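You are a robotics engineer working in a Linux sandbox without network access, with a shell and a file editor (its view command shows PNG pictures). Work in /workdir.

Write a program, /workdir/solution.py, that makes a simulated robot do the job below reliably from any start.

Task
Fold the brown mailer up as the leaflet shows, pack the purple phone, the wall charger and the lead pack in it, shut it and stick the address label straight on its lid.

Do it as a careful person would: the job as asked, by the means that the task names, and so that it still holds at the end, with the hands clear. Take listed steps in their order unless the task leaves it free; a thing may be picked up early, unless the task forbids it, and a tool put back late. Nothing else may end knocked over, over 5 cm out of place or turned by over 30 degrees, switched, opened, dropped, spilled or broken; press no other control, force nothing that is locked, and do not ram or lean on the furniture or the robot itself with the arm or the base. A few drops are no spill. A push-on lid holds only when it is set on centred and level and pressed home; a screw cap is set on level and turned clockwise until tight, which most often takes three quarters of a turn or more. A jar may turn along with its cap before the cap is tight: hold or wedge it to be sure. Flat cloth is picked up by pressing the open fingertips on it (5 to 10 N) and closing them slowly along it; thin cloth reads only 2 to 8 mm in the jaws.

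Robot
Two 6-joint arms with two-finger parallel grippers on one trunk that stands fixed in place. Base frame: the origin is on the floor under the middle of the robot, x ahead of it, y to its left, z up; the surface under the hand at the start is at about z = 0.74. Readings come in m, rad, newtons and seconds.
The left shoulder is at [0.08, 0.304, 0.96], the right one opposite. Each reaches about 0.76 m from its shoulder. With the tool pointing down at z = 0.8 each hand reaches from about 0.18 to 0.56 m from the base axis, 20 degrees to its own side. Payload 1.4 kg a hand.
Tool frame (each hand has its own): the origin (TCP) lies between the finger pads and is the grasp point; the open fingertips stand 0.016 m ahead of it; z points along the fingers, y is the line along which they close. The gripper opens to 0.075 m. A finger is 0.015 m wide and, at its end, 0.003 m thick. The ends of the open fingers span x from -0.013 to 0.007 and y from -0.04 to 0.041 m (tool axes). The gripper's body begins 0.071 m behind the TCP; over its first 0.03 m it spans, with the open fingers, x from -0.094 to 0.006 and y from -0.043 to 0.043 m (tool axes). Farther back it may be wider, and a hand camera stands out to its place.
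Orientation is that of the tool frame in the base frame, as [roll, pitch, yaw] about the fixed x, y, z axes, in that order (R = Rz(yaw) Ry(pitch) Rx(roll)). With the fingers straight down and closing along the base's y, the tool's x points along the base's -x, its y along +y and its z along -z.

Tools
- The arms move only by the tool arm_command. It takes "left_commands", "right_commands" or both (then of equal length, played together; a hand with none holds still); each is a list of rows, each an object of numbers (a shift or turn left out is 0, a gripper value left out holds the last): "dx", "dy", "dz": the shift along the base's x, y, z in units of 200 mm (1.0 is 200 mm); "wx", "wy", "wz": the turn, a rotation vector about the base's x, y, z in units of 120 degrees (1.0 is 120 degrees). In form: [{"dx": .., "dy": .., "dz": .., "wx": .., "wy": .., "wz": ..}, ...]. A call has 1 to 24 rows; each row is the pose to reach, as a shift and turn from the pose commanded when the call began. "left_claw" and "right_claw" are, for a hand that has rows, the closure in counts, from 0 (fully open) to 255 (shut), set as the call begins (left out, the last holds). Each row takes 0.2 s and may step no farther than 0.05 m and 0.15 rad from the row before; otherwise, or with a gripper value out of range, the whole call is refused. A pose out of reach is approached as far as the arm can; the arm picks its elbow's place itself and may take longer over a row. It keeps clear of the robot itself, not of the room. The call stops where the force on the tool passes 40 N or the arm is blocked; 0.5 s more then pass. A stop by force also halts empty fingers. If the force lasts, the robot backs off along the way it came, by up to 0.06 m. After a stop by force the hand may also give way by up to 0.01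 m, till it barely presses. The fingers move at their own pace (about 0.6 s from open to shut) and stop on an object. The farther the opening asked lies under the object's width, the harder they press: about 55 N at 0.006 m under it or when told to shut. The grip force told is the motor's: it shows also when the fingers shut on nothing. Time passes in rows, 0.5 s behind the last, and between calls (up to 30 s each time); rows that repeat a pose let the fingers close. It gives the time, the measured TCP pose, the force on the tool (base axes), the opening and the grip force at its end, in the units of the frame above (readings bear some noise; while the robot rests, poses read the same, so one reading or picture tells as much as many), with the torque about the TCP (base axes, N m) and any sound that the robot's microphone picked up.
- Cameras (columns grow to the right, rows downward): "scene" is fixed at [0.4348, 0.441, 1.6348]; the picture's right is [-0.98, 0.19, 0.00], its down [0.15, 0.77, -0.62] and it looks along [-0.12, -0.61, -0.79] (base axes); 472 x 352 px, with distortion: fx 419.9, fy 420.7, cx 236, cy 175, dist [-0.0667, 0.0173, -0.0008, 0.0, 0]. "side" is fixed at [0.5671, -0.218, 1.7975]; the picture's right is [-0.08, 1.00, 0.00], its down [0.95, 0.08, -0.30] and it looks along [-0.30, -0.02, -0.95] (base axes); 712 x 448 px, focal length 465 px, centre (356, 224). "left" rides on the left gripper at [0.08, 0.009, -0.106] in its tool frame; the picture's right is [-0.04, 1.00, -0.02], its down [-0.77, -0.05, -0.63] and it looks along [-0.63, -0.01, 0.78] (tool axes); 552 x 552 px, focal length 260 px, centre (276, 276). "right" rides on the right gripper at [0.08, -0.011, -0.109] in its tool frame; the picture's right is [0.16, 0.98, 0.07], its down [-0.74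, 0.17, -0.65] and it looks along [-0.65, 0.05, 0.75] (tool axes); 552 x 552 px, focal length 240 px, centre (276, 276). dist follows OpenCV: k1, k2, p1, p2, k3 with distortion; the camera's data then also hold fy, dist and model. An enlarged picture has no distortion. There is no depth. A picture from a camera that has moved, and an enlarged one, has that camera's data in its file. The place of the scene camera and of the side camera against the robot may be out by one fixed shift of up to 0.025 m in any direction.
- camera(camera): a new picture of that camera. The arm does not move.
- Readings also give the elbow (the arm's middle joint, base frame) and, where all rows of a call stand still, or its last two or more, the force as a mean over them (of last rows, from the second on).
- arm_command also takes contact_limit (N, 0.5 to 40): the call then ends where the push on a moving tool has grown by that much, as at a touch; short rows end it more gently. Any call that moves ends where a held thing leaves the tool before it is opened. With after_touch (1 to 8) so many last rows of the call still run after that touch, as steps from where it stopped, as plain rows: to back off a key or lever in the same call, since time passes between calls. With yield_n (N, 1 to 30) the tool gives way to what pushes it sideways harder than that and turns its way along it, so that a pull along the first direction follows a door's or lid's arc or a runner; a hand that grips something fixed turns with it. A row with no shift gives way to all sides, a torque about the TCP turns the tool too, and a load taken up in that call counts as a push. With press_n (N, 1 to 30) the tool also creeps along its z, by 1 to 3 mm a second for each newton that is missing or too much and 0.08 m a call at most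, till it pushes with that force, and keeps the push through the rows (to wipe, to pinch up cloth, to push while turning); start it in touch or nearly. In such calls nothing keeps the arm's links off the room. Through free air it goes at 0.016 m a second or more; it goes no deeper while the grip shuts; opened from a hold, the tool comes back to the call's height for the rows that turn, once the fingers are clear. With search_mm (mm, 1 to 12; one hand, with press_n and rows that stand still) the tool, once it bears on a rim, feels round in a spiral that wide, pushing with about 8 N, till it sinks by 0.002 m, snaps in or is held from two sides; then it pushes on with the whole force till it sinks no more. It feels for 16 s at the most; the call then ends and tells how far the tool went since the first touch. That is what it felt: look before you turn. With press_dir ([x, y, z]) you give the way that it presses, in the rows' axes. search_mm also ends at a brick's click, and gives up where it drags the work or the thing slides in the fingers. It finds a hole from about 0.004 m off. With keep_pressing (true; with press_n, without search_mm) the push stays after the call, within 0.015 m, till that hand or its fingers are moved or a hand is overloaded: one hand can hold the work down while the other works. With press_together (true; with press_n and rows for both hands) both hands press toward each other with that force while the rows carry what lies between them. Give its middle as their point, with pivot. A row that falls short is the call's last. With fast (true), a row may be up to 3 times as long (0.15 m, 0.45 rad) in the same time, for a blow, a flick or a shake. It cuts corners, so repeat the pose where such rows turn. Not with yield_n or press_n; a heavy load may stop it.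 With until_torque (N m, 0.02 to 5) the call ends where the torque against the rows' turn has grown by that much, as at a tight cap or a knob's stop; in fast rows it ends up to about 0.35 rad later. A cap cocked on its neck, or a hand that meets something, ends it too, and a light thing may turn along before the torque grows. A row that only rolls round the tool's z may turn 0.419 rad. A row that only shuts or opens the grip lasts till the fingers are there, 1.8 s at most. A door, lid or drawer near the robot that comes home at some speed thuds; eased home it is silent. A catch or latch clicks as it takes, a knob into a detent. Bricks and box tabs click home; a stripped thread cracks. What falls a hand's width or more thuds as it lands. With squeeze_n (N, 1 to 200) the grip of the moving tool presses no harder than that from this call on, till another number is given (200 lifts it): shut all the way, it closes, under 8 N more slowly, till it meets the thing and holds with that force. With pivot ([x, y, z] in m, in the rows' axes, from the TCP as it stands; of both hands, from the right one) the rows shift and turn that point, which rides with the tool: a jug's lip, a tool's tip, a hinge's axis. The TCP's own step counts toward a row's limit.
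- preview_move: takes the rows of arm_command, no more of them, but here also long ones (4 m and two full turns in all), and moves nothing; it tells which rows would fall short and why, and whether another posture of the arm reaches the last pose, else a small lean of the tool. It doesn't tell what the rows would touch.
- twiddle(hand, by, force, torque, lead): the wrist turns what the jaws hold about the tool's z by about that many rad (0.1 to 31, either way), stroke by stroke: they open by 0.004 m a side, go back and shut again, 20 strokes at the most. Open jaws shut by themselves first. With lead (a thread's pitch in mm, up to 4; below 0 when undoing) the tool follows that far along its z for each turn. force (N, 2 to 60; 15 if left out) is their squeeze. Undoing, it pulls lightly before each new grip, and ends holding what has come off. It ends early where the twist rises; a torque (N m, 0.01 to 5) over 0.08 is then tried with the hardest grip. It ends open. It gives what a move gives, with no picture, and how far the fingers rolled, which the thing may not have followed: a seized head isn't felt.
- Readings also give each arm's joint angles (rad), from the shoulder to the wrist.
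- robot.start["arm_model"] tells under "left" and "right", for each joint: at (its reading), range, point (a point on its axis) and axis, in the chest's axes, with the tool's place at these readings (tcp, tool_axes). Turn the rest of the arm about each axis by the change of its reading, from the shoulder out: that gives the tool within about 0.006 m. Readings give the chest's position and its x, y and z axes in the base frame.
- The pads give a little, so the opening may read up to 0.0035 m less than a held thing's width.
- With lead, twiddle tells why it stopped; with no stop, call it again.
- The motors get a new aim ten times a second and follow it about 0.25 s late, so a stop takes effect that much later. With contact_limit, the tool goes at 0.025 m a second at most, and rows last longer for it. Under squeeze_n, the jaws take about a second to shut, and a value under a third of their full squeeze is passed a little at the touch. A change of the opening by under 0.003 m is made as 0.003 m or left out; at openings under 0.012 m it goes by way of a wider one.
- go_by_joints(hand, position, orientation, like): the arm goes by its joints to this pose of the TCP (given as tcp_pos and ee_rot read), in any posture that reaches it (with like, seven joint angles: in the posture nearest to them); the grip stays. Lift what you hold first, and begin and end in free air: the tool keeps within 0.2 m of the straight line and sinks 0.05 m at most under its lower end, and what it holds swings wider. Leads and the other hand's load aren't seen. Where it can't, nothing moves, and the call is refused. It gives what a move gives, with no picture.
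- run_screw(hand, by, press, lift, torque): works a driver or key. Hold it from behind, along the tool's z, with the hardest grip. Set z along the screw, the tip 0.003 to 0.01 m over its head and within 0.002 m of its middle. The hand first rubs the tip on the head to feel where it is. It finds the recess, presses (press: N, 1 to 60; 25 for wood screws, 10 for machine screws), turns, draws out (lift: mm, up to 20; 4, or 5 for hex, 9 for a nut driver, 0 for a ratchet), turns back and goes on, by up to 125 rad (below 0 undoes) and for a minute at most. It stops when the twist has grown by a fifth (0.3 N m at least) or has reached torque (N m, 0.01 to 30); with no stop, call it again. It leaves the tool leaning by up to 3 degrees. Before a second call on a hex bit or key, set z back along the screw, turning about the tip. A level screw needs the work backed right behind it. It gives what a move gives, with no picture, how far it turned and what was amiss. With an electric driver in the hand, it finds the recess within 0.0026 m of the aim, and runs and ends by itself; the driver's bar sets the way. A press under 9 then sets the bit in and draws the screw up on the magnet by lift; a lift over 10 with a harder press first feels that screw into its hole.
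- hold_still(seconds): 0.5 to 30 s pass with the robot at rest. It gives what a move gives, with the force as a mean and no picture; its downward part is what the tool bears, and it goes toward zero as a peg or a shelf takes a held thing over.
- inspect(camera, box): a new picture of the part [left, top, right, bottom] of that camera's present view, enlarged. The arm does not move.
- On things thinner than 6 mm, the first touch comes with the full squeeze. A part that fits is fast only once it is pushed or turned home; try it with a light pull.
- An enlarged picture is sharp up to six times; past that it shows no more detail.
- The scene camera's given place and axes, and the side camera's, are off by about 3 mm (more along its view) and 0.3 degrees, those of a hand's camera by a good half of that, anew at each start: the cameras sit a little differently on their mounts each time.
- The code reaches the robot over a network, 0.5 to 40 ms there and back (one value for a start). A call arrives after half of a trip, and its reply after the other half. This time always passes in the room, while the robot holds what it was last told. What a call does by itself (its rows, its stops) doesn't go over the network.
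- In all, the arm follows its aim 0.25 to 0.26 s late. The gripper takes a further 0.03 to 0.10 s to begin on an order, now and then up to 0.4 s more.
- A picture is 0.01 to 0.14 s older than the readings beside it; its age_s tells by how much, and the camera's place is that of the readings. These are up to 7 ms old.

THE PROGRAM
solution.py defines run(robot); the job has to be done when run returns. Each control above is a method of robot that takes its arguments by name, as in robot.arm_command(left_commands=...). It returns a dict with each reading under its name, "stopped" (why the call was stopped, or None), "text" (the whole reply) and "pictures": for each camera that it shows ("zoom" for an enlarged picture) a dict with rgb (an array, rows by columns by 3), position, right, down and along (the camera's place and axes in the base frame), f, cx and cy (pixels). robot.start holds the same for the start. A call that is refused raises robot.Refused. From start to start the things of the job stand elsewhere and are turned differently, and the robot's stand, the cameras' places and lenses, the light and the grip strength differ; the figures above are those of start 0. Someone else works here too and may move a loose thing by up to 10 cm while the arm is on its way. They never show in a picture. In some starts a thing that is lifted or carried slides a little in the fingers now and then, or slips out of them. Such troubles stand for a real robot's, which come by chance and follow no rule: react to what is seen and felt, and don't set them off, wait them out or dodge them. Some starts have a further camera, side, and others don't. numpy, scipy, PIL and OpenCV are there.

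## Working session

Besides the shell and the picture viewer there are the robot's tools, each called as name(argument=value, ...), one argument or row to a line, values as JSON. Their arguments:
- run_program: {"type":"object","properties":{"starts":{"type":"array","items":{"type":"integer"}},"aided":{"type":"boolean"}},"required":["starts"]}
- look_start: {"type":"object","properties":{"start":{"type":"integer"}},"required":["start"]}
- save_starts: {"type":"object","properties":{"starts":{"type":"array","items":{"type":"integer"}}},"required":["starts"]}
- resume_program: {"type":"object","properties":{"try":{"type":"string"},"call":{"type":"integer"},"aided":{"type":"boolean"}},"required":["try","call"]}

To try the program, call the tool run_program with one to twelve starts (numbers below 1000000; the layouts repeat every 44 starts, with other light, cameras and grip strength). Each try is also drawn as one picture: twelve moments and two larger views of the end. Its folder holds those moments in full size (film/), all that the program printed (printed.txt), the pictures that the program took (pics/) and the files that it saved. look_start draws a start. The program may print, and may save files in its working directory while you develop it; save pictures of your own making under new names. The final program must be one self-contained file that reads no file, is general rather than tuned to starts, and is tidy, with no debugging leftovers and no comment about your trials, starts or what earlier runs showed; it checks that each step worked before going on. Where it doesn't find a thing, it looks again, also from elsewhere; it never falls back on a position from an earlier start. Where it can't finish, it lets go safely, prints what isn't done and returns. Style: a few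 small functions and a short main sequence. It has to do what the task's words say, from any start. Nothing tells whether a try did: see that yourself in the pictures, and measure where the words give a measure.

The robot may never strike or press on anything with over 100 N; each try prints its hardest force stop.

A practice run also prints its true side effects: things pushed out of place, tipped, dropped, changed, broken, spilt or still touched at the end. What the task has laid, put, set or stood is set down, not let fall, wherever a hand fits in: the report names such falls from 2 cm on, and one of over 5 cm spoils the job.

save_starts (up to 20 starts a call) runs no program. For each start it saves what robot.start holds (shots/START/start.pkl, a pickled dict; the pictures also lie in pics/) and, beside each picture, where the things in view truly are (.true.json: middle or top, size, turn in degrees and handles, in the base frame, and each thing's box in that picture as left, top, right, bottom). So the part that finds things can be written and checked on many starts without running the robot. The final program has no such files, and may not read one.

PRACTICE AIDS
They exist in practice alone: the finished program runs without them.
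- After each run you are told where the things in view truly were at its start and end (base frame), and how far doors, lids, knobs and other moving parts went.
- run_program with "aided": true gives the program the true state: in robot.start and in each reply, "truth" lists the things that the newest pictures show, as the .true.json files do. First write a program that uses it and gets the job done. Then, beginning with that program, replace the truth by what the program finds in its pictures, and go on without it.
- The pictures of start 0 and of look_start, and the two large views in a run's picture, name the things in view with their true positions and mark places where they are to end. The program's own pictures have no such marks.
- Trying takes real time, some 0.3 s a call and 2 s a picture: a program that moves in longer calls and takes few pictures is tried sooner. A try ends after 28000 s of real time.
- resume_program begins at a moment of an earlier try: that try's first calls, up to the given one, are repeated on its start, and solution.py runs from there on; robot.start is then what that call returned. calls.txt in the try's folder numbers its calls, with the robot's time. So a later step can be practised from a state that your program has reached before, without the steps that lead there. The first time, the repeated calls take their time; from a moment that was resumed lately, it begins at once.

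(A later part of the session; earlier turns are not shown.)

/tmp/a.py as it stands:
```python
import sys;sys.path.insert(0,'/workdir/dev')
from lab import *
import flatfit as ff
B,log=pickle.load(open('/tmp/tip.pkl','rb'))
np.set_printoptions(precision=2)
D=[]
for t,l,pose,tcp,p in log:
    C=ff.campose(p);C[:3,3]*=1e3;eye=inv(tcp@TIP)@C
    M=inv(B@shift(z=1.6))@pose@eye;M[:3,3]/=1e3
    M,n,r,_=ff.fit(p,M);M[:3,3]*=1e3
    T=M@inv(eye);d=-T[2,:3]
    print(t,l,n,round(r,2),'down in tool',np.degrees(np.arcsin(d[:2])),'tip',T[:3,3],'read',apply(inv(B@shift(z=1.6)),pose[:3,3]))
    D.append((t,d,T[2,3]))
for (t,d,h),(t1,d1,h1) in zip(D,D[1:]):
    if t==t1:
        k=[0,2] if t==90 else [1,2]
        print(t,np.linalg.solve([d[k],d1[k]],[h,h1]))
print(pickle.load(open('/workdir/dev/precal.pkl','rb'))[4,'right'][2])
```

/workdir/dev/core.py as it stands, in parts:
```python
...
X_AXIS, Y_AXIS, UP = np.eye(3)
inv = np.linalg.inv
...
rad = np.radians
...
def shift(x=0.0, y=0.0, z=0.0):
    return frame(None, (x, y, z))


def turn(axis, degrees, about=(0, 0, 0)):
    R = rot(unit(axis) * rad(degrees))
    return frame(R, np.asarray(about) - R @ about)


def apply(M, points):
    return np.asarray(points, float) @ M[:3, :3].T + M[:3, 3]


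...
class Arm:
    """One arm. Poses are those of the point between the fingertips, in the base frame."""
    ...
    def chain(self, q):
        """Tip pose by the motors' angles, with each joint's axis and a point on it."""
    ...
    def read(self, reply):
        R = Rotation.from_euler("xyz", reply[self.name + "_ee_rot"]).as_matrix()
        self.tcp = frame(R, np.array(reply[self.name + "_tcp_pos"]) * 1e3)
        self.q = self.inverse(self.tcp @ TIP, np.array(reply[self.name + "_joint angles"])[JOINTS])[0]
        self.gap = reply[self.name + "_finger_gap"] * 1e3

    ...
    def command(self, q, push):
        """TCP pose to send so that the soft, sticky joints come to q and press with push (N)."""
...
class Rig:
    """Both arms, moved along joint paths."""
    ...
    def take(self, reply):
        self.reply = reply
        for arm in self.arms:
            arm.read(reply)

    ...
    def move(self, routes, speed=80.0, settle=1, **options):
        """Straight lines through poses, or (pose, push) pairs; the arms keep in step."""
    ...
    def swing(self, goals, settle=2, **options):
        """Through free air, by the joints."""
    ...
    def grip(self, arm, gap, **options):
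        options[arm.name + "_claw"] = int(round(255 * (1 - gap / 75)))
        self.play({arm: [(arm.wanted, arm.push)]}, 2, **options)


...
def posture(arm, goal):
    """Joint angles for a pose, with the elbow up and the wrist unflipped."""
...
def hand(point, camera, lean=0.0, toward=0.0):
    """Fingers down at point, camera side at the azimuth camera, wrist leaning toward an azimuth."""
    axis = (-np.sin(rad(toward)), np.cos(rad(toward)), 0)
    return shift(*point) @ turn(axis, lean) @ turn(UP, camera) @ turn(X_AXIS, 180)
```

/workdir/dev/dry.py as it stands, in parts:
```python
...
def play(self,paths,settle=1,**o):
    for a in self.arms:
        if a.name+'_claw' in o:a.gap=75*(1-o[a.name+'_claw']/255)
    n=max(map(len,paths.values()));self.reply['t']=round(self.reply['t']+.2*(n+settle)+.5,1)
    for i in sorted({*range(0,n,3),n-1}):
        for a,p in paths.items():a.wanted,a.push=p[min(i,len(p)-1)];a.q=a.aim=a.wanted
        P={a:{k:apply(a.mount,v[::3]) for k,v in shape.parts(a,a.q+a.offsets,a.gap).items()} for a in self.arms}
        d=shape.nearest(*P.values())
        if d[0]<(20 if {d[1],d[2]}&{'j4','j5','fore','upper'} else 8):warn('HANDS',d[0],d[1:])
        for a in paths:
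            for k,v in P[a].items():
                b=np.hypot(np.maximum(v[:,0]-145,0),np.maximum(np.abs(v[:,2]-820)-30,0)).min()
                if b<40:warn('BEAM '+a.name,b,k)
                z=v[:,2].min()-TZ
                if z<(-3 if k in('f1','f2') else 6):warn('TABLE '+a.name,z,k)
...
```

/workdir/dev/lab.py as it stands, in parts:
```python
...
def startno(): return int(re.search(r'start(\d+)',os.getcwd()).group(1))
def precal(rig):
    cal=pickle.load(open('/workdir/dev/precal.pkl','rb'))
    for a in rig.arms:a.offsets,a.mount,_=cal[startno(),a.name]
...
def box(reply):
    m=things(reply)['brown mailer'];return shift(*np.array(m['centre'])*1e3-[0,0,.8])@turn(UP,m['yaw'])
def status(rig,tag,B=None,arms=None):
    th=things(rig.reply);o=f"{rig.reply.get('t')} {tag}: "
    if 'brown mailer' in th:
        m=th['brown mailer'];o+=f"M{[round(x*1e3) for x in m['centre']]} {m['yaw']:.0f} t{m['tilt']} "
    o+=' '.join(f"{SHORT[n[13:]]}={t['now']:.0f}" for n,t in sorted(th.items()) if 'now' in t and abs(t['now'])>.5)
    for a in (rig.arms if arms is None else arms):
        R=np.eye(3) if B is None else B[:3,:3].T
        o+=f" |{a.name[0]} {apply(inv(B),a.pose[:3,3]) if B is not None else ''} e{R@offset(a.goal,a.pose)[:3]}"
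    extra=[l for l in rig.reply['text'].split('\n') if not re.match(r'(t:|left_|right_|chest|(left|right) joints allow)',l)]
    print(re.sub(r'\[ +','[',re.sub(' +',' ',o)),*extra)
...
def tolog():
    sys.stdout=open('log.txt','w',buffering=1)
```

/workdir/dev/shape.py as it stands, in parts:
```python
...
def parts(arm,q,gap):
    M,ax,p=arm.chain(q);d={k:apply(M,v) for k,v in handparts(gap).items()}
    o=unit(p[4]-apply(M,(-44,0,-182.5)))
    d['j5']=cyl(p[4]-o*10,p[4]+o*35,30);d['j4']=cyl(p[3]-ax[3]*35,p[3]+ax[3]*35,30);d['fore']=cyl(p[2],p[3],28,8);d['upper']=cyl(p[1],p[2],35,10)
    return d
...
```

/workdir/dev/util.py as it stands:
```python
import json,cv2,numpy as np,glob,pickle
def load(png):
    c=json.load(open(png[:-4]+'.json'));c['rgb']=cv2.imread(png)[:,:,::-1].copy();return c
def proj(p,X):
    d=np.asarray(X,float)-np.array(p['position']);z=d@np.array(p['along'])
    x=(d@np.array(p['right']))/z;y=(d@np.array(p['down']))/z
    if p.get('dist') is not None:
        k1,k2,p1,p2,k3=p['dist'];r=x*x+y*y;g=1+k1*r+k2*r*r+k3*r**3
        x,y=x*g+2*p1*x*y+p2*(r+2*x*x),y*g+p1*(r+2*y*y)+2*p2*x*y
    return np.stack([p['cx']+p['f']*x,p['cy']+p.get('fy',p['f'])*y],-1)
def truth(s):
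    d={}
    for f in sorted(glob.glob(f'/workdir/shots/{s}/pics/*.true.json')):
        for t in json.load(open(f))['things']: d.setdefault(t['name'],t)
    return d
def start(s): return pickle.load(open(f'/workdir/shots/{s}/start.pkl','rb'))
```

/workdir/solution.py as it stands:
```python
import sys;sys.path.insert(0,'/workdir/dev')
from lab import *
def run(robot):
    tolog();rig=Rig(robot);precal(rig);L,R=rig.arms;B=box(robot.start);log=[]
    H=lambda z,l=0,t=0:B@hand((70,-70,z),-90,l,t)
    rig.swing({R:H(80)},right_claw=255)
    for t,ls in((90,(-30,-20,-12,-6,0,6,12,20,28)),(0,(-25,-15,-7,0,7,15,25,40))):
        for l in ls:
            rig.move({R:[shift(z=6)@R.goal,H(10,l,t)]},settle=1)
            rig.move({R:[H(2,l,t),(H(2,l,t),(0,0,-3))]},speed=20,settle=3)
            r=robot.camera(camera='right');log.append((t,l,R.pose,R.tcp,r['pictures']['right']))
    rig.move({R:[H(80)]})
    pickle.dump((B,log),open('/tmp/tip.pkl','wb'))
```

```bash
cd /workdir && sed -i 's/if b<22:/if b<40:/' dev/dry.py && python3 dev/dry.py 4 && sed -i 's/hand((70,-70,z),-90,l,t)/hand((90,-50,z),-90,l,t)/; s/(-30,-20,-12,/(-20,-12,/' solution.py && python3 dev/dry.py 4; rm -f /tmp/tip.pkl
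```

```text
start 4 t 56.6
  BEAM right (9,) 30 cam
  BEAM right (10,) 30 cam
start 4 t 53.2
```

run_program(
  starts=[4],
  aided=true,
)

```text
start 4: the program ran to its end; ended at 55 s after 50 calls; force stops 0; side effects: none; picture: runs/014_start4/film.png
truly, at the start (base frame, m): brown mailer middle [0.408, -0.012, 0.743], turned -110.0 degrees; purple phone middle [0.622, 0.203, 0.75], turned -127.0 degrees; brown mailer inside top [0.412, -0.013, 0.744], turned -110.0 degrees; wall charger middle [0.33, 0.228, 0.75], turned -94.0 degrees; lead pack middle [0.555, 0.292, 0.75], turned -172.0 degrees; address label middle [0.488, -0.35, 0.817], turned -110.0 degrees; blue phone plug middle [0.396, -0.473, 0.746], turned -95.0 degrees; blue usb plug middle [0.391, -0.528, 0.747], turned -95.0 degrees; blue lead middle [0.286, -0.491, 0.744]; black banana plug middle [0.388, -0.586, 0.748], turned -95.0 degrees; black lead middle [0.275, -0.604, 0.744]; black banana plug middle [0.383, -0.642, 0.748], turned -95.0 degrees; label feeder middle [0.526, -0.364, 0.78], turned -110.0 degrees; red banana plug middle [0.378, -0.701, 0.748], turned -95.0 degrees; brown mailer right inner wall middle [0.344, -0.189, 0.743], turned to 0.0 degrees (shut 90.0, open 0.0); brown mailer right wall top middle [0.355, -0.158, 0.743], turned to 0.0 degrees (shut 90.0, open 0.0)
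truly, at the end (base frame, m): brown mailer middle [0.407, -0.012, 0.743], turned -110.0 degrees; purple phone middle [0.622, 0.203, 0.75], turned -127.0 degrees; brown mailer inside top [0.411, -0.014, 0.744], turned -110.0 degrees; wall charger middle [0.33, 0.228, 0.75], turned -94.0 degrees; lead pack middle [0.555, 0.292, 0.75], turned -172.0 degrees; address label middle [0.488, -0.35, 0.817], turned -110.0 degrees; brown mailer right front ear middle [0.289, -0.09, 0.743], turned to 0.0 degrees (shut 90.0, open 0.0); brown mailer right outer wall middle [0.366, -0.127, 0.743], turned to -0.0 degrees (shut 90.0, open 0.0); brown mailer right wall top middle [0.355, -0.158, 0.743], turned to 0.0 degrees (shut 90.0, open 0.0); brown mailer front wall middle [0.326, 0.017, 0.743], turned to 0.0 degrees (shut 90.0, open 0.0); brown mailer right inner wall middle [0.343, -0.189, 0.743], turned to 0.0 degrees (shut 90.0, open 0.0); brown mailer right back ear middle [0.449, -0.148, 0.743], turned to 0.0 degrees (shut 90.0, open 0.0); brown mailer back wall middle [0.489, -0.042, 0.743], turned to -0.0 degrees (shut 90.0, open 0.0); brown mailer left front ear middle [0.366, 0.123, 0.743], turned to -0.0 degrees (shut 90.0, open 0.0); brown mailer left outer wall middle [0.449, 0.102, 0.743], turned to -0.0 degrees (shut 90.0, open 0.0); brown mailer right lid wing middle [0.535, -0.171, 0.743], turned to 0.0 degrees (shut 90.0, open 0.0)
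truly, parts that move: brown mailer right inner wall turns from 90 (shut) to 0 (open) degrees: 0 at the start, 0 to 0 on the way, 0 at the end; brown mailer right wall top turns from 90 (shut) to 0 (open) degrees: 0 at the start, 0 to 0 on the way, 0 at the end; brown mailer right front ear turns from 90 (shut) to 0 (open) degrees: -0 at the start, -0 to -0 on the way, 0 at the end; brown mailer right outer wall turns from 90 (shut) to 0 (open) degrees: -0 at the start, -0 to -0 on the way, -0 at the end; brown mailer front wall turns from 90 (shut) to 0 (open) degrees: 0 at the start, 0 to 0 on the way, 0 at the end; brown mailer right back ear turns from 90 (shut) to 0 (open) degrees: 0 at the start, 0 to 0 on the way, 0 at the end; brown mailer back wall turns from 90 (shut) to 0 (open) degrees: -0 at the start, -0 to -0 on the way, -0 at the end; brown mailer left front ear turns from 90 (shut) to 0 (open) degrees: -0 at the start, -0 to -0 on the way, -0 at the end
```

```bash
cd /workdir && python3 /tmp/a.py
```

```text
90 -20 163 0.12 down in tool [19.38  0.25] tip [ 89.33 -48.13  -1.18] read [ 92.2  -51.53  -0.21]
90 -12 163 0.12 down in tool [11.66  0.41] tip [ 89.99 -47.66  -2.79] read [ 92.68 -51.04  -1.42]
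90 -6 161 0.13 down in tool [5.72 0.55] tip [ 89.84 -47.55  -3.27] read [ 92.29 -51.16  -1.56]
90 0 164 0.12 down in tool [-0.06  0.41] tip [ 89.63 -47.51  -4.63] read [ 91.94 -51.34  -2.5 ]
90 6 169 0.12 down in tool [-5.73  0.29] tip [ 88.65 -46.93  -3.76] read [ 91.56 -50.41  -1.47]
90 12 180 0.1 down in tool [-11.56  -0.02] tip [ 86.34 -45.82  -3.3 ] read [ 89.46 -48.83  -0.58]
90 20 170 0.09 down in tool [-19.91   0.1 ] tip [ 89.17 -48.61  -3.  ] read [ 92.44 -50.89  -0.03]
90 28 144 0.15 down in tool [-27.52  -0.33] tip [ 85.82 -45.22  -1.95] read [ 89.51 -47.27   1.32]
0 -25 153 0.1 down in tool [ 0.12 24.08] tip [ 85.36 -44.79  -4.95] read [ 87.66 -48.84  -1.56]
0 -15 157 0.09 down in tool [ 0.33 14.79] tip [ 87.18 -45.1   -4.63] read [ 89.86 -49.43  -2.01]
0 -7 161 0.1 down in tool [0.11 7.24] tip [ 88.06 -45.68  -4.39] read [ 90.5  -50.01  -2.01]
0 0 164 0.12 down in tool [0.02 0.49] tip [ 89.34 -45.81  -4.07] read [ 91.79 -49.84  -2.1 ]
0 7 166 0.12 down in tool [ 0.1  -6.47] tip [ 89.07 -45.62  -3.93] read [ 92.   -49.29  -2.02]
0 15 176 0.14 down in tool [ -0.14 -14.25] tip [ 90.07 -47.49  -3.58] read [ 93.51 -51.27  -1.92]
0 25 230 0.17 down in tool [ -0.23 -24.03] tip [ 90.64 -48.33  -2.28] read [ 94.14 -51.92  -1.57]
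0 40 208 0.14 down in tool [ -0.35 -39.47] tip [ 87.45 -47.98  -0.63] read [ 91.62 -50.61  -1.03]
90 [11.02 -5.12]
90 [ 4.1  -3.69]
90 [13.26 -4.61]
90 [-8.51 -4.64]
90 [-3.94 -4.18]
90 [-1.14 -3.6 ]
90 [-6.27 -5.46]
0 [-3.49 -3.86]
0 [-2.65 -4.09]
0 [-2.97 -4.05]
0 [-0.94 -4.06]
0 [-1.9  -4.17]
0 [-6.24 -5.27]
0 [-4.44 -4.47]
[-3.89  3.57  2.55  0.    0.   -0.  ]
```

```bash
cd /workdir
sed -i "s/={t\['now'\]:.0f}/={t['now']:.3g}/; s/abs(t\['now'\])>.5/abs(t['now'])>.25/" dev/lab.py
cat > solution.py <<'E'
import sys;sys.path.insert(0,'/workdir/dev')
from lab import *
def run(robot):
    tolog();rig=Rig(robot);precal(rig);L,R=rig.arms;B=box(robot.start);st=startno()
    def S(tag,arms=(R,)): status(rig,tag,B,arms)
    if st!=4: E=B@turn(UP,90)@shift(0,-90.7,0);r=126.7;hold=(-20,0);name='right outer wall';cam=180
    else: E=B@shift(50,-56,0);r=61.6;hold=(40,45);name='front wall';cam=0
    F=lambda v,w:E[:3,:3]@np.array([0,v,w])
    def f(a,dr=0,dz=0):
        return E@hand((0,-(r+dr)*np.cos(rad(a))-1.5,(r+dr)*np.sin(rad(a))+dz),cam,lean,90)
    lean=20 if st==8 else 8
    H=lambda z:B@hand((*hold,z),0,25,180)
    rig.swing({L:H(120),R:f(0,12,120)},left_claw=255,right_claw=255)
    rig.move({L:[H(12)],R:[f(0,12,10)]})
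    rig.move({L:[H(3),(H(3),(0,0,-12))]},speed=20);robot.camera(camera='right')
    for N in(1.5,3,5):
        rig.move({R:[f(0,8,8)]})
        rig.move({R:[f(0,8,0),(f(0,8,-1),(0,0,-3))]},speed=20);S(f'---- {N}')
        rig.move({R:[(f(0,0,-1),F(N+2,-3))]},speed=20);S('push')
        rig.move({R:[(f(0),F(N,-1))]},speed=20);S('ease')
        for a in(4,10):
            rig.move({R:[(f(a*62/r),F(N,0))]},speed=15);S(f'lift {a}')
        if max(t.get('now',0) for t in rig.reply['truth'])>3:break
    for a in(20,35,50):
        rig.move({R:[(f(a),F(N*np.cos(rad(a)),-N*np.sin(rad(a))))]},speed=30);S(f'lift {a}')
    robot.camera(camera='right')
    rig.move({R:[f(50,20)]},speed=40);S(f'release')
    if st!=4:return
    hold=(-40,40);rig.move({L:[shift(z=15)@L.goal,H(15),H(3),(H(3),(0,0,-12))]})
    lean=-5
    rig.move({R:[f(15,20),f(8,-5)]},speed=40)
    for a in(75,95,115,135,155):
        rig.move({R:[f(b,-15) for b in range(35,a+1,20)]},speed=40);S(f'fold {a}');print(rig.reply['right_contact_force'])
        rig.move({R:[f(b,-15) for b in range(a,34,-20)]},speed=60);S('back');print(rig.reply['right_contact_force'])
    for i in range(3):rig.take(robot.hold_still(seconds=10));S('wait',())
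    robot.camera(camera='right')
E
python3 dev/dry.py 4 8 11
```

```text
start 4 t 70.5
  HANDS (13,) 2 ('cam', 'j5')
  HANDS (25,) 5 ('fore', 'j5')
  HANDS (27,) 3 ('fore', 'j5')
  HANDS (29,) 3 ('fore', 'j5')
start 8 t 35.9
start 11 t 35.3
```

```bash
cd /workdir && python3 - <<'E'
import sys;sys.path.insert(0,'dev')
from lab import *
s=util.start(4);s['truth']=list(util.truth(4).values());B=box(s)
for n,P in (('left',B@hand((-40,40,3),0,25,180)),('right',B@hand((50,-56,45),0,-5,90))):
    a=Arm(s,n);q=posture(a,P);M,ax,p=a.chain(q);print(np.degrees(q));print(apply(inv(B),p));print(apply(inv(M),p[3:]))
E
```

```text
[22.1 60.6 70.9 46.5 65.  92.3]
[[-174.2 -433.9  176.9]
 [-173.5 -413.8  217.8]
 [-165.  -184.1  347.5]
 [-156.9   39.1  230.1]
 [-155.4   81.   157.5]
 [-141.9   42.2  124.1]]
[[ -12.7    1.3 -249.4]
 [ -42.4  -39.4 -182.3]
 [ -44.     0.1 -147. ]]
[ 47.8  39.5  91.7  46.   94.6 -22.3]
[[ 389.6 -228.6  176.9]
 [ 371.1 -221.1  217.8]
 [ 215.8 -157.6  421.6]
 [   8.6  -72.9  305.5]
 [ -31.3  -56.7  233.4]
 [   4.7  -68.3  196.4]]
[[ -41.7   -5.5 -256. ]
 [ -80.5  -15.  -182.2]
 [ -44.    -0.  -146.9]]
```

```bash
cd /workdir && sed -i 's/hold=(40,45)/hold=(-10,12)/; s/left_claw=255/left_claw=0/; s/hold=(-40,40);rig.move({L:\[shift(z=15)@L.goal,H(15),H(3),(H(3),(0,0,-12))\]})/hold=(-60,42);rig.move({L:[shift(z=15)@L.goal]});rig.move({L:[H(15),H(3),(H(3),(0,0,-12))]},left_claw=100)/' solution.py && python3 dev/dry.py 4 8 11
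```

```text
start 4 t 70.6
  HANDS (13,) 0 ('cam', 'j5')
  HANDS (33,) 19 ('cam', 'j5')
  HANDS (34,) 19 ('cam', 'j5')
start 8 t 35.9
start 11 t 35.3
```

```bash
cd /workdir && python3 - <<'E'
s=open('solution.py').read()
s=s.replace('''    rig.swing({L:H(120),R:f(0,12,120)},left_claw=0,right_claw=255)
    rig.move({L:[H(12)],R:[f(0,12,10)]})
''','''    rig.swing({L:H(40),R:f(0,12,60)},left_claw=0,right_claw=255)
    rig.move({L:[H(12)],R:[f(0,12,10)]})
''')
open('solution.py','w').write(s)
E
python3 dev/dry.py 4 8 11
```

```text
start 4 t 70.0
  HANDS (13,) 10 ('cam', 'j5')
  HANDS (33,) 19 ('cam', 'j5')
  HANDS (34,) 19 ('cam', 'j5')
start 8 t 35.7
start 11 t 35.1
```

```bash
cd /workdir && sed -i 's/hand((\*hold,z),0,25,180)/hand((*hold,z),-150,20,-150)/; s/hold=(-10,12)/hold=(-20,12)/' solution.py && python3 dev/dry.py 4 8 11
```

```text
start 4 t 69.4
  HANDS (13,) 10 ('j4', 'j4')
  HANDS (14,) 9 ('j4', 'j4')
  HANDS (15,) 8 ('j4', 'j4')
  HANDS (17,) 6 ('j4', 'j4')
  HANDS (18,) 6 ('j4', 'j4')
  HANDS (19,) 4 ('j4', 'j4')
  HANDS (20,) 4 ('j4', 'j4')
  HANDS (22,) 3 ('j4', 'j4')
  HANDS (25,) 1 ('fore', 'j5')
  HANDS (27,) 1 ('j4', 'j5')
  HANDS (29,) 1 ('j4', 'j5')
  HANDS (31,) 17 ('fore', 'j5')
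  HANDS (33,) 1 ('rail', 'rail')
  HANDS (34,) 1 ('rail', 'rail')
start 8 t 34.9
start 11 t 34.7
```

```bash
cd /workdir && sed -i 's/hand((\*hold,z),-150,20,-150)/hand((*hold,z),-90,55,180)/; s/hold=(-20,12)/hold=(45,45)/; s/left_claw=0/left_claw=255/; s/,left_claw=100//' solution.py && python3 dev/dry.py 4 8 11
```

```text
start 4 t 70.6
start 8 t 35.3
start 11 t 34.9
```

run_program(
  starts=[4,8,11],
  aided=true,
)

```text
start 4: the program crashed; ended at 10 s after 5 calls; force stops 0; side effects: mailer is still touched; picture: runs/015_start4/film.png
truly, at the start (base frame, m): brown mailer middle [0.408, -0.012, 0.743], turned -110.0 degrees; purple phone middle [0.622, 0.203, 0.75], turned -127.0 degrees; brown mailer inside top [0.412, -0.013, 0.744], turned -110.0 degrees; wall charger middle [0.33, 0.228, 0.75], turned -94.0 degrees; lead pack middle [0.555, 0.292, 0.75], turned -172.0 degrees; address label middle [0.488, -0.35, 0.817], turned -110.0 degrees; blue phone plug middle [0.396, -0.473, 0.746], turned -95.0 degrees; blue usb plug middle [0.391, -0.528, 0.747], turned -95.0 degrees; blue lead middle [0.286, -0.491, 0.744]; black banana plug middle [0.388, -0.586, 0.748], turned -95.0 degrees; black lead middle [0.275, -0.604, 0.744]; black banana plug middle [0.383, -0.642, 0.748], turned -95.0 degrees; label feeder middle [0.526, -0.364, 0.78], turned -110.0 degrees; red banana plug middle [0.378, -0.701, 0.748], turned -95.0 degrees; brown mailer right inner wall middle [0.344, -0.189, 0.743], turned to 0.0 degrees (shut 90.0, open 0.0); brown mailer right wall top middle [0.355, -0.158, 0.743], turned to 0.0 degrees (shut 90.0, open 0.0)
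truly, at the end (base frame, m): brown mailer middle [0.408, -0.012, 0.743], turned -110.0 degrees; purple phone middle [0.622, 0.203, 0.75], turned -127.0 degrees; brown mailer inside top [0.412, -0.013, 0.744], turned -110.0 degrees; wall charger middle [0.33, 0.228, 0.75], turned -94.0 degrees; lead pack middle [0.555, 0.292, 0.75], turned -172.0 degrees; address label middle [0.488, -0.35, 0.817], turned -110.0 degrees; brown mailer back wall middle [0.49, -0.042, 0.743], turned to 0.0 degrees (shut 90.0, open 0.0); brown mailer front wall middle [0.326, 0.017, 0.743], turned to 0.0 degrees (shut 90.0, open 0.0); brown mailer right front ear middle [0.289, -0.089, 0.743], turned to 0.0 degrees (shut 90.0, open 0.0); brown mailer right back ear middle [0.45, -0.148, 0.743], turned to 0.0 degrees (shut 90.0, open 0.0); brown mailer right outer wall middle [0.366, -0.127, 0.743], turned to 0.0 degrees (shut 90.0, open 0.0); brown mailer lid middle [0.57, -0.071, 0.743], turned to -0.0 degrees (shut 90.0, open 0.0); brown mailer right wall top middle [0.355, -0.158, 0.743], turned to -0.0 degrees (shut 90.0, open 0.0); brown mailer left back ear middle [0.527, 0.065, 0.743], turned to 0.0 degrees (shut 90.0, open 0.0); brown mailer right lid wing middle [0.536, -0.171, 0.743], turned to -0.0 degrees (shut 90.0, open 0.0); brown mailer left outer wall middle [0.449, 0.103, 0.743], turned to 0.0 degrees (shut 90.0, open 0.0)
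truly, parts that move: brown mailer right inner wall turns from 90 (shut) to 0 (open) degrees: 0 at the start, 0 to 0 on the way, 0 at the end; brown mailer right wall top turns from 90 (shut) to 0 (open) degrees: 0 at the start, 0 to 0 on the way, -0 at the end; brown mailer back wall turns from 90 (shut) to 0 (open) degrees: -0 at the start, -0 to -0 on the way, 0 at the end; brown mailer front wall turns from 90 (shut) to 0 (open) degrees: 0 at the start, 0 to 0 on the way, 0 at the end; brown mailer right back ear turns from 90 (shut) to 0 (open) degrees: 0 at the start, 0 to 0 on the way, 0 at the end; brown mailer right front ear turns from 90 (shut) to 0 (open) degrees: -0 at the start, -0 to -0 on the way, 0 at the end; brown mailer right outer wall turns from 90 (shut) to 0 (open) degrees: -0 at the start, -0 to -0 on the way, 0 at the end; brown mailer lid turns from 90 (shut) to 0 (open) degrees: -0 at the start, -0 to -0 on the way, -0 at the end
Traceback (most recent call last):
  File "solution.py", line 17, in run
    rig.move({R:[f(0,8,8)]})
    ~~~~~~~~^^^^^^^^^^^^^^^^
  File "/workdir/dev/core.py", line 223, in move
    self.play({arm: path[1:] for arm, path in paths.items()}, settle, **options)
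    ~~~~~~~~~^^^^^^^^^^^^^^^^^^^^^^^^^^^^^^^^^^^^^^^^^^^^^^^^^^^^^^^^^^^^^^^^^^^
  File "/workdir/dev/core.py", line 204, in play
    raise RuntimeError([l for l in self.reply["text"].split("\n") if "out of reach" in l])
RuntimeError: ['right hand out of reach, approached as far as the arm can: row 1 (row 1: the arm would meet the other arm; short by 0.005 m and 0.017 rad)']

start 8: the program ran to its end; ended at 36 s after 27 calls; force stops 0; side effects: mailer is still touched; picture: runs/015_start8/film.png
truly, at the start (base frame, m): brown mailer middle [0.348, 0.012, 0.742], turned -94.0 degrees; purple phone middle [0.371, 0.291, 0.748], turned -109.0 degrees; brown mailer inside top [0.352, 0.012, 0.743], turned -94.0 degrees; wall charger middle [0.516, 0.341, 0.749], turned 119.0 degrees; lead pack middle [0.557, 0.213, 0.749], turned -151.0 degrees; address label middle [0.443, -0.209, 0.816], turned -110.0 degrees; brown mailer right outer wall middle [0.34, -0.11, 0.742], turned to -0.0 degrees (shut 90.0, open 0.0); brown mailer right wall top middle [0.338, -0.143, 0.742], turned to 0.0 degrees (shut 90.0, open 0.0); brown mailer right front ear middle [0.255, -0.095, 0.742], turned to -0.0 degrees (shut 90.0, open 0.0); brown mailer right inner wall middle [0.335, -0.176, 0.742], turned to 0.0 degrees (shut 90.0, open 0.0); brown mailer left inner wall middle [0.361, 0.199, 0.742], turned to 0.0 degrees (shut 90.0, open 0.0); brown mailer right back ear middle [0.426, -0.107, 0.742], turned to 0.0 degrees (shut 90.0, open 0.0); brown mailer left wall top middle [0.359, 0.167, 0.742], turned to 0.0 degrees (shut 90.0, open 0.0); brown mailer front wall middle [0.262, 0.018, 0.742], turned to 0.0 degrees (shut 90.0, open 0.0); brown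 mailer back wall middle [0.435, 0.006, 0.742], turned to -0.0 degrees (shut 90.0, open 0.0); brown mailer left outer wall middle [0.357, 0.134, 0.742], turned to -0.0 degrees (shut 90.0, open 0.0)
truly, at the end (base frame, m): brown mailer middle [0.348, 0.012, 0.742], turned -94.0 degrees; purple phone middle [0.371, 0.291, 0.748], turned -109.0 degrees; brown mailer inside top [0.352, 0.012, 0.743], turned -94.0 degrees; wall charger middle [0.516, 0.341, 0.749], turned 119.0 degrees; lead pack middle [0.557, 0.213, 0.749], turned -151.0 degrees; address label middle [0.393, -0.191, 0.747], turned -110.0 degrees; brown mailer left outer wall middle [0.357, 0.134, 0.742], turned to 0.0 degrees (shut 90.0, open 0.0); brown mailer front wall middle [0.262, 0.018, 0.742], turned to 0.0 degrees (shut 90.0, open 0.0); brown mailer back wall middle [0.435, 0.006, 0.742], turned to 0.0 degrees (shut 90.0, open 0.0); brown mailer left front ear middle [0.271, 0.131, 0.742], turned to 0.0 degrees (shut 90.0, open 0.0); brown mailer left back ear middle [0.442, 0.119, 0.742], turned to 0.0 degrees (shut 90.0, open 0.0); brown mailer left wall top middle [0.36, 0.167, 0.742], turned to 0.0 degrees (shut 90.0, open 0.0); brown mailer right inner wall middle [0.335, -0.176, 0.742], turned to 0.0 degrees (shut 90.0, open 0.0); brown mailer right wall top middle [0.337, -0.143, 0.742], turned to -0.1 degrees (shut 90.0, open 0.0); brown mailer right outer wall middle [0.34, -0.11, 0.742], turned to 0.0 degrees (shut 90.0, open 0.0); brown mailer left inner wall middle [0.362, 0.2, 0.742], turned to -0.0 degrees (shut 90.0, open 0.0)
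truly, parts that move: brown mailer right outer wall turns from 90 (shut) to 0 (open) degrees: -0 at the start, -0 to 0.1 on the way, 0 at the end; brown mailer right wall top turns from 90 (shut) to 0 (open) degrees: 0 at the start, -0.1 to 0.2 on the way, -0.1 at the end; brown mailer right front ear turns from 90 (shut) to 0 (open) degrees: -0 at the start, -0 to -0 on the way, 0 at the end; brown mailer right inner wall turns from 90 (shut) to 0 (open) degrees: 0 at the start, 0 to 0.2 on the way, 0 at the end; brown mailer left inner wall turns from 90 (shut) to 0 (open) degrees: 0 at the start, 0 to 0 on the way, -0 at the end; brown mailer right back ear turns from 90 (shut) to 0 (open) degrees: 0 at the start, 0 to 0 on the way, 0 at the end; brown mailer left wall top turns from 90 (shut) to 0 (open) degrees: 0 at the start, 0 to 0 on the way, 0 at the end; brown mailer front wall turns from 90 (shut) to 0 (open) degrees: 0 at the start, 0 to 0 on the way, 0 at the end

start 11: the program ran to its end; ended at 21 s after 15 calls; force stops 0; side effects: mailer is still touched; picture: runs/015_start11/film.png
truly, at the start (base frame, m): brown mailer middle [0.359, 0.011, 0.74], turned -104.0 degrees; purple phone middle [0.565, 0.162, 0.746], turned -110.0 degrees; brown mailer inside top [0.363, 0.01, 0.741], turned -104.0 degrees; wall charger middle [0.393, 0.3, 0.747], turned -59.0 degrees; lead pack middle [0.562, 0.265, 0.747], turned -141.0 degrees; address label middle [0.444, -0.294, 0.814], turned -117.0 degrees; brown mailer right outer wall middle [0.329, -0.107, 0.74], turned to -0.0 degrees (shut 90.0, open 0.0); brown mailer right wall top middle [0.321, -0.14, 0.74], turned to 0.0 degrees (shut 90.0, open 0.0); brown mailer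 right front ear middle [0.248, -0.078, 0.74], turned to -0.0 degrees (shut 90.0, open 0.0); brown mailer right inner wall middle [0.313, -0.171, 0.74], turned to 0.0 degrees (shut 90.0, open 0.0); brown mailer right back ear middle [0.414, -0.12, 0.74], turned to 0.0 degrees (shut 90.0, open 0.0); brown mailer front wall middle [0.275, 0.032, 0.74], turned to 0.0 degrees (shut 90.0, open 0.0); brown mailer back wall middle [0.444, -0.011, 0.74], turned to -0.0 degrees (shut 90.0, open 0.0); brown mailer left front ear middle [0.304, 0.142, 0.74], turned to -0.0 degrees (shut 90.0, open 0.0); brown mailer left inner wall middle [0.406, 0.193, 0.74], turned to 0.0 degrees (shut 90.0, open 0.0); brown mailer left wall top middle [0.397, 0.161, 0.74], turned to 0.0 degrees (shut 90.0, open 0.0)
truly, at the end (base frame, m): brown mailer middle [0.359, 0.011, 0.74], turned -104.0 degrees; purple phone middle [0.565, 0.162, 0.746], turned -110.0 degrees; brown mailer inside top [0.363, 0.01, 0.741], turned -104.0 degrees; wall charger middle [0.393, 0.3, 0.747], turned -59.0 degrees; lead pack middle [0.562, 0.265, 0.747], turned -141.0 degrees; address label middle [0.444, -0.294, 0.814], turned -117.0 degrees; brown mailer left outer wall middle [0.389, 0.129, 0.74], turned to 0.0 degrees (shut 90.0, open 0.0); brown mailer front wall middle [0.275, 0.032, 0.74], turned to 0.0 degrees (shut 90.0, open 0.0); brown mailer back wall middle [0.444, -0.01, 0.74], turned to 0.0 degrees (shut 90.0, open 0.0); brown mailer left front ear middle [0.304, 0.142, 0.74], turned to 0.0 degrees (shut 90.0, open 0.0); brown mailer left back ear middle [0.47, 0.1, 0.74], turned to 0.0 degrees (shut 90.0, open 0.0); brown mailer left wall top middle [0.397, 0.162, 0.74], turned to 0.0 degrees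 (shut 90.0, open 0.0); brown mailer right inner wall middle [0.313, -0.171, 0.741], turned to 1.1 degrees (shut 90.0, open 0.0); brown mailer right wall top middle [0.321, -0.139, 0.74], turned to 1.0 degrees (shut 90.0, open 0.0); brown mailer right outer wall middle [0.329, -0.107, 0.74], turned to -0.0 degrees (shut 90.0, open 0.0); brown mailer left inner wall middle [0.406, 0.193, 0.74], turned to -0.0 degrees (shut 90.0, open 0.0)
truly, parts that move: brown mailer right outer wall turns from 90 (shut) to 0 (open) degrees: -0 at the start, -0 to 3.4 on the way, -0 at the end; brown mailer right wall top turns from 90 (shut) to 0 (open) degrees: 0 at the start, 0 to 1.9 on the way, 1 at the end; brown mailer right front ear turns from 90 (shut) to 0 (open) degrees: -0 at the start, -0 to -0 on the way, 0 at the end; brown mailer right inner wall turns from 90 (shut) to 0 (open) degrees: 0 at the start, 0 to 1.8 on the way, 1.1 at the end; brown mailer right back ear turns from 90 (shut) to 0 (open) degrees: 0 at the start, 0 to 0 on the way, 0 at the end; brown mailer front wall turns from 90 (shut) to 0 (open) degrees: 0 at the start, 0 to 0 on the way, 0 at the end; brown mailer back wall turns from 90 (shut) to 0 (open) degrees: -0 at the start, -0 to -0 on the way, 0 at the end; brown mailer left front ear turns from 90 (shut) to 0 (open) degrees: -0 at the start, -0 to -0 on the way, 0 at the end
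```

```bash
cd /workdir && ./last | cut -c1-170
```

```text
## /workdir/runs/015_start11
9.9 ---- 1.5: M[359, 11, 740] -104 t0 |r [225.4 1.8 -2.4] e[-1.4 1.7 -1.4]
11.0 push: M[359, 11, 740] -104 t0 |r [219. 1.5 -2.3] e[0.2 1.4 -1.3]
11.9 ease: M[359, 11, 740] -104 t0 |r [220.6 1.2 -2.3] e[1.8 1.1 -2.3]
13.1 lift 4: M[359, 11, 740] -104 t0 ri=0.7 ro=1.9 rt=0.8 |r [220.7 1.5 3.6] e[2. 1.4 -0.8]
14.4 lift 10: M[359, 11, 740] -104 t0 ri=1.8 ro=3.4 rt=1.9 |r [219.3 0.9 9.1] e[0.9 0.8 -1.7]
16.3 lift 20: M[359, 11, 740] -104 t0 ri=1.1 rt=1 |r [203.3 4.1 41.7] e[-7.9 4. -1.6]
18.2 lift 35: M[359, 11, 740] -104 t0 ri=1.1 rt=1 |r [186.4 3.1 70.8] e[-9.6 3. -1.9]
20.1 lift 50: M[359, 11, 740] -104 t0 ri=1.1 rt=1 |r [167.6 2.6 93.6] e[-5.9 2.5 -3.5]
21.5 release: M[359, 11, 740] -104 t0 ri=1.1 rt=1 |r [186.4 0.7 111.5] e[-0. 0.6 -0.9]
## /workdir/runs/015_start4
## /workdir/runs/015_start8
9.9 ---- 1.5: M[348, 12, 742] -94 t0 |r [224.2 -2.5 1.1] e[-2.8 -2.3 2.1]
11.2 push: M[348, 12, 742] -94 t0 |r [218.6 -6.3 -2.8] e[-0.4 -6.2 -1.8]
12.2 ease: M[348, 12, 742] -94 t0 |r [220.7 -7. -1.9] e[1.7 -6.9 -1.9]
13.3 lift 4: M[348, 12, 742] -94 t0 |r [216.6 0.5 4.6] e[-2.3 0.6 0.3]
14.6 lift 10: M[348, 12, 742] -94 t0 |r [213.8 4.1 9.2] e[-4.7 4.2 -1.7]
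17.1 ---- 3: M[348, 12, 742] -94 t0 |r [226.7 1.7 4.2] e[-0.2 1.9 5.2]
18.4 push: M[348, 12, 742] -94 t0 |r [202.7 -0.4 -2.1] e[-16.3 -0.3 -1.1]
19.3 ease: M[348, 12, 742] -94 t0 |r [203.9 -0.9 -1.4] e[-15.1 -0.8 -1.4]
20.4 lift 4: M[348, 12, 742] -94 t0 |r [203.9 2.5 2.1] e[-14.9 2.6 -2.2]
21.8 lift 10: M[348, 12, 742] -94 t0 |r [202.6 5.1 8.1] e[-15.9 5.2 -2.8]
24.2 ---- 5: M[348, 12, 742] -94 t0 |r [226.3 1.8 3.8] e[-0.7 1.9 4.8]
25.5 push: M[348, 12, 742] -94 t0 |r [199.6 0.1 -2. ] e[-19.4 0.3 -1. ]
26.5 ease: M[348, 12, 742] -94 t0 |r [199.4 0.9 -1.5] e[-19.6 1. -1.5]
27.6 lift 4: M[348, 12, 742] -94 t0 |r [196.3 6.1 1.7] e[-22.6 6.2 -2.6]
28.9 lift 10: M[348, 12, 742] -94 t0 |r [194.2 9.1 6.7] e[-24.4 9.2 -4.2]
30.8 lift 20: M[348, 12, 742] -94 t0 |r [185.4 7.1 36.2] e[-25.9 7.2 -7.2]
32.8 lift 35: M[348, 12, 742] -94 t0 |r [171.5 5.2 62.7] e[-24.5 5.3 -9.9]
34.7 lift 50: M[348, 12, 742] -94 t0 |r [151.8 4.9 87.9] e[-22. 5. -9.2]
36.0 release: M[348, 12, 742] -94 t0 |r [186. 0.7 111.2] e[-0.6 0.8 -1.2]
```

```bash
cd /workdir && sed -i "s/if d\[0\]<(20 if/if d[0]<(40 if/" dev/dry.py && python3 dev/dry.py 4; cat > solution.py <<'E'
import sys;sys.path.insert(0,'/workdir/dev')
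from lab import *
def run(robot):
    tolog();rig=Rig(robot);precal(rig);L,R=rig.arms;B=box(robot.start);st=startno()
    def S(tag,arms=(R,)): status(rig,tag+f' gap {R.gap:.1f} {rig.reply["right_grasp_force"]}',B,arms)
    G=lambda z,a=0:B@turn(-X_AXIS,a,(0,-52,1))@hand((60,-85.5,z),0,-1,90)
    rig.swing({R:G(40)},right_claw=0);robot.camera(camera='right')
    rig.move({R:[G(8)]});S('above')
    rig.move({R:[G(0),(G(-1),(0,0,-9))]},speed=20);S('press')
    rig.grip(R,60,squeeze_n=4);S('closed');rig.grip(R,60);S('closed');robot.camera(camera='right')
    for a in(4,10,20,30):
        rig.move({R:[(G(-1,a),(0,0,-8))]},speed=10);S(f'roll {a}')
    robot.camera(camera='right')
    rig.grip(R,75);S('open')
    rig.move({R:[shift(z=25)@R.goal,G(50)]});S('up')
    E=B@shift(50,-56,0)
    def f(a,r=45,lean=-20):return E@hand((0,-r*np.cos(rad(a))-1.5,r*np.sin(rad(a))),0,lean,90)
    H=lambda z:B@hand((-65,40,z),-90,40,180)
    rig.swing({L:H(60)},left_claw=255)
    rig.move({L:[H(10)],R:[f(30,90,-40),f(5,75,-40)]},right_claw=255,squeeze_n=200)
    rig.move({L:[H(3),(H(3),(0,0,-10))],R:[f(1,70,-40),f(1,56,-40)]},speed=20);S('under')
    rig.move({R:[f(15,52,-40),f(30,48,-30)]},speed=20);S('30')
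    for a in(55,75,95,115,135,155):
        rig.move({R:[f(b) for b in range(35,a+1,20)]},speed=40);S(f'fold {a}');print(rig.reply['right_contact_force'])
        rig.move({R:[f(b) for b in range(a,14,-20)]},speed=60);S('back',())
    for i in range(3):rig.take(robot.hold_still(seconds=10));S('wait',())
    robot.camera(camera='right')
E
python3 dev/dry.py 4
```

```text
start 4 t 70.6
  HANDS (25,) 22 ('fore', 'j5')
  HANDS (27,) 23 ('fore', 'j5')
  HANDS (29,) 26 ('fore', 'j5')
start 4 t 59.5
  BEAM right (20,) 0 cam
  BEAM right (21,) 0 cam
  BEAM right (22,) 17 cam
```

```bash
cd /workdir && python3 - <<'E'
import sys;sys.path.insert(0,'dev')
from lab import *
import shape
from scipy.spatial import cKDTree
s=util.start(4);s['truth']=list(util.truth(4).values());B=box(s);P=[]
cal=pickle.load(open('/workdir/dev/precal.pkl','rb'))
for n,G,F in (('left',B@hand((45,45,3),-90,55,180),12),('right',B@hand((50,-131,10),0,8,90),0)):
    a=Arm(s,n);a.offsets,a.mount,_=cal[4,n];q=posture(a,G);a.command(q,np.array([0,0,-F]));P.append([shape.parts(a,x,0) for x in(q,a.aim)]);print(np.degrees(q),np.degrees(a.aim))
for i in(0,1):
  print(sorted((round(cKDTree(v).query(w)[0].min()),k,l) for k,v in P[0][i].items() for l,w in P[1][i].items())[:6])
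E
sed -i 's/r\*np.sin(rad(a))),0,lean,90)/r*np.sin(rad(a))),25,lean,90)/; s/,-40)/,-30)/g' solution.py; python3 dev/dry.py 4
```

```text
[27.4 77.  48.3 43.1 34.2 12.8] [27.9 81.9 49.5 41.8 43.6 10.9]
[ 51.6  42.9  95.6  44.4  80.9 -20.6] [ 52.2  44.   96.2  43.9  80.3 -20.1]
[(21, 'cam', 'rail'), (38, 'fore', 'j5'), (42, 'stalk', 'rail'), (48, 'cam', 'f2'), (58, 'cam', 'motor'), (67, 'cam', 'f1')]
[(31, 'fore', 'j5'), (41, 'cam', 'rail'), (52, 'cam', 'f2'), (60, 'stalk', 'rail'), (68, 'cam', 'f1'), (68, 'fore', 'j4')]
start 4 t 59.5
  BEAM right (20,) 27 motor
  BEAM right (21,) 28 motor
```

```bash
cd /workdir && sed -i "s/if d\[0\]<(40 if/if d[0]<(48 if/; s/if b<40:/if b<(40 if k=='cam' else 25):/" dev/dry.py && python3 dev/dry.py 4
```

```text
start 4 t 59.5
```

run_program(
  starts=[4],
  aided=true,
)

```text
start 4: the program crashed; ended at 29 s after 16 calls; force stops 0; side effects: none; picture: runs/016_start4/film.png
truly, at the start (base frame, m): brown mailer middle [0.408, -0.012, 0.743], turned -110.0 degrees; purple phone middle [0.622, 0.203, 0.75], turned -127.0 degrees; brown mailer inside top [0.412, -0.013, 0.744], turned -110.0 degrees; wall charger middle [0.33, 0.228, 0.75], turned -94.0 degrees; lead pack middle [0.555, 0.292, 0.75], turned -172.0 degrees; address label middle [0.488, -0.35, 0.817], turned -110.0 degrees; blue phone plug middle [0.396, -0.473, 0.746], turned -95.0 degrees; blue usb plug middle [0.391, -0.528, 0.747], turned -95.0 degrees; blue lead middle [0.286, -0.491, 0.744]; black banana plug middle [0.388, -0.586, 0.748], turned -95.0 degrees; black lead middle [0.275, -0.604, 0.744]; black banana plug middle [0.383, -0.642, 0.748], turned -95.0 degrees; label feeder middle [0.526, -0.364, 0.78], turned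 -110.0 degrees; red banana plug middle [0.378, -0.701, 0.748], turned -95.0 degrees; brown mailer right inner wall middle [0.344, -0.189, 0.743], turned to 0.0 degrees (shut 90.0, open 0.0); brown mailer right wall top middle [0.355, -0.158, 0.743], turned to 0.0 degrees (shut 90.0, open 0.0)
truly, at the end (base frame, m): brown mailer middle [0.41, -0.012, 0.743], turned -110.0 degrees; purple phone middle [0.622, 0.203, 0.75], turned -127.0 degrees; brown mailer inside top [0.414, -0.013, 0.744], turned -110.0 degrees; wall charger middle [0.33, 0.228, 0.75], turned -94.0 degrees; lead pack middle [0.555, 0.292, 0.75], turned -172.0 degrees; address label middle [0.488, -0.35, 0.817], turned -110.0 degrees; brown mailer left outer wall middle [0.451, 0.103, 0.743], turned to 0.0 degrees (shut 90.0, open 0.0); brown mailer left back ear middle [0.529, 0.066, 0.743], turned to 0.0 degrees (shut 90.0, open 0.0); brown mailer left wall top middle [0.463, 0.134, 0.743], turned to -0.0 degrees (shut 90.0, open 0.0); brown mailer back wall middle [0.492, -0.042, 0.743], turned to -0.0 degrees (shut 90.0, open 0.0); brown mailer front wall middle [0.329, 0.017, 0.743], turned to 0.2 degrees (shut 90.0, open 0.0); brown mailer right front ear middle [0.292, -0.09, 0.743], turned to 0.0 degrees (shut 90.0, open 0.0); brown mailer left inner wall middle [0.474, 0.165, 0.743], turned to -0.0 degrees (shut 90.0, open 0.0); brown mailer left front ear middle [0.368, 0.123, 0.743], turned to 0.0 degrees (shut 90.0, open 0.0); brown mailer left lid wing middle [0.61, 0.029, 0.743], turned to 0.0 degrees (shut 90.0, open 0.0); brown mailer lid middle [0.573, -0.071, 0.743], turned to 0.0 degrees (shut 90.0, open 0.0)
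truly, parts that move: brown mailer right inner wall turns from 90 (shut) to 0 (open) degrees: 0 at the start, 0 to 0 on the way, -0 at the end; brown mailer right wall top turns from 90 (shut) to 0 (open) degrees: 0 at the start, 0 to 0 on the way, -0 at the end; brown mailer right front ear turns from 90 (shut) to 0 (open) degrees: -0 at the start, -0 to -0 on the way, 0 at the end; brown mailer front wall turns from 90 (shut) to 0 (open) degrees: 0 at the start, 0 to 3.9 on the way, 0.2 at the end; brown mailer right outer wall turns from 90 (shut) to 0 (open) degrees: -0 at the start, -0 to -0 on the way, 0 at the end; brown mailer left front ear turns from 90 (shut) to 0 (open) degrees: -0 at the start, -0 to -0 on the way, 0 at the end; brown mailer right back ear turns from 90 (shut) to 0 (open) degrees: 0 at the start, 0 to 0 on the way, 0 at the end; brown mailer back wall turns from 90 (shut) to 0 (open) degrees: -0 at the start, -0 to -0 on the way, -0 at the end
Traceback (most recent call last):
  File "solution.py", line 20, in run
    rig.move({L:[H(10)],R:[f(30,90,-30),f(5,75,-30)]},right_claw=255,squeeze_n=200)
    ~~~~~~~~^^^^^^^^^^^^^^^^^^^^^^^^^^^^^^^^^^^^^^^^^^^^^^^^^^^^^^^^^^^^^^^^^^^^^^^
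  File "/workdir/dev/core.py", line 223, in move
    self.play({arm: path[1:] for arm, path in paths.items()}, settle, **options)
    ~~~~~~~~~^^^^^^^^^^^^^^^^^^^^^^^^^^^^^^^^^^^^^^^^^^^^^^^^^^^^^^^^^^^^^^^^^^^
  File "/workdir/dev/core.py", line 204, in play
    raise RuntimeError([l for l in self.reply["text"].split("\n") if "out of reach" in l])
RuntimeError: ["right hand out of reach, approached as far as the arm can: row 5 (row 5: the arm would meet the robot's body; short by 0.004 m and 0.035 rad)"]
```

```bash
cd /workdir && ./last | cut -c1-170
```

```text
## /workdir/runs/016_start4
5.5 above gap 75.0 0.0: M[408, -12, 743] -110 t0 |r [60.6 -85.2 9.2] e[0.6 0.2 1.2]
7.3 press gap 75.0 0.0: M[408, -12, 743] -110 t0 |r [60. -86.5 -1.9] e[0.1 -1. -0.9]
13.2 closed gap 66.6 2.9: M[408, -12, 743] -110 t0 |r [59.4 -85.1 -2.3] e[-0.5 0.4 -1.3]
14.3 closed gap 66.6 2.4: M[408, -12, 743] -110 t0 |r [59.4 -85.1 -2.3] e[-0.5 0.4 -1.3]
15.5 roll 4 gap 66.6 2.7: M[408, -12, 743] -110 t0 F=3.9 |r [59.8 -84.8 -0.2] e[-0.1 0.8 -1.5]
16.6 roll 10 gap 59.2 0.0: M[410, -12, 743] -110 t0 |r [59.5 -83.4 2.6] e[-0.4 2. -2.3]
17.9 roll 20 gap 59.2 0.1: M[410, -12, 743] -110 t0 |r [59.2 -81.7 8.3] e[-0.8 2.5 -2.3]
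19.3 roll 30 gap 59.0 0.1: M[410, -12, 743] -110 t0 |r [59.2 -79.6 13.3] e[-0.8 2.4 -2.7]
20.6 open gap 74.6 0.0: M[410, -12, 743] -110 t0 |r [59.2 -84.6 17.5] e[-0.8 -2.6 1.5]
22.8 up gap 75.0 0.1: M[410, -12, 743] -110 t0 |r [59.4 -90.5 49.2] e[-0.6 -5. -0.8]
```

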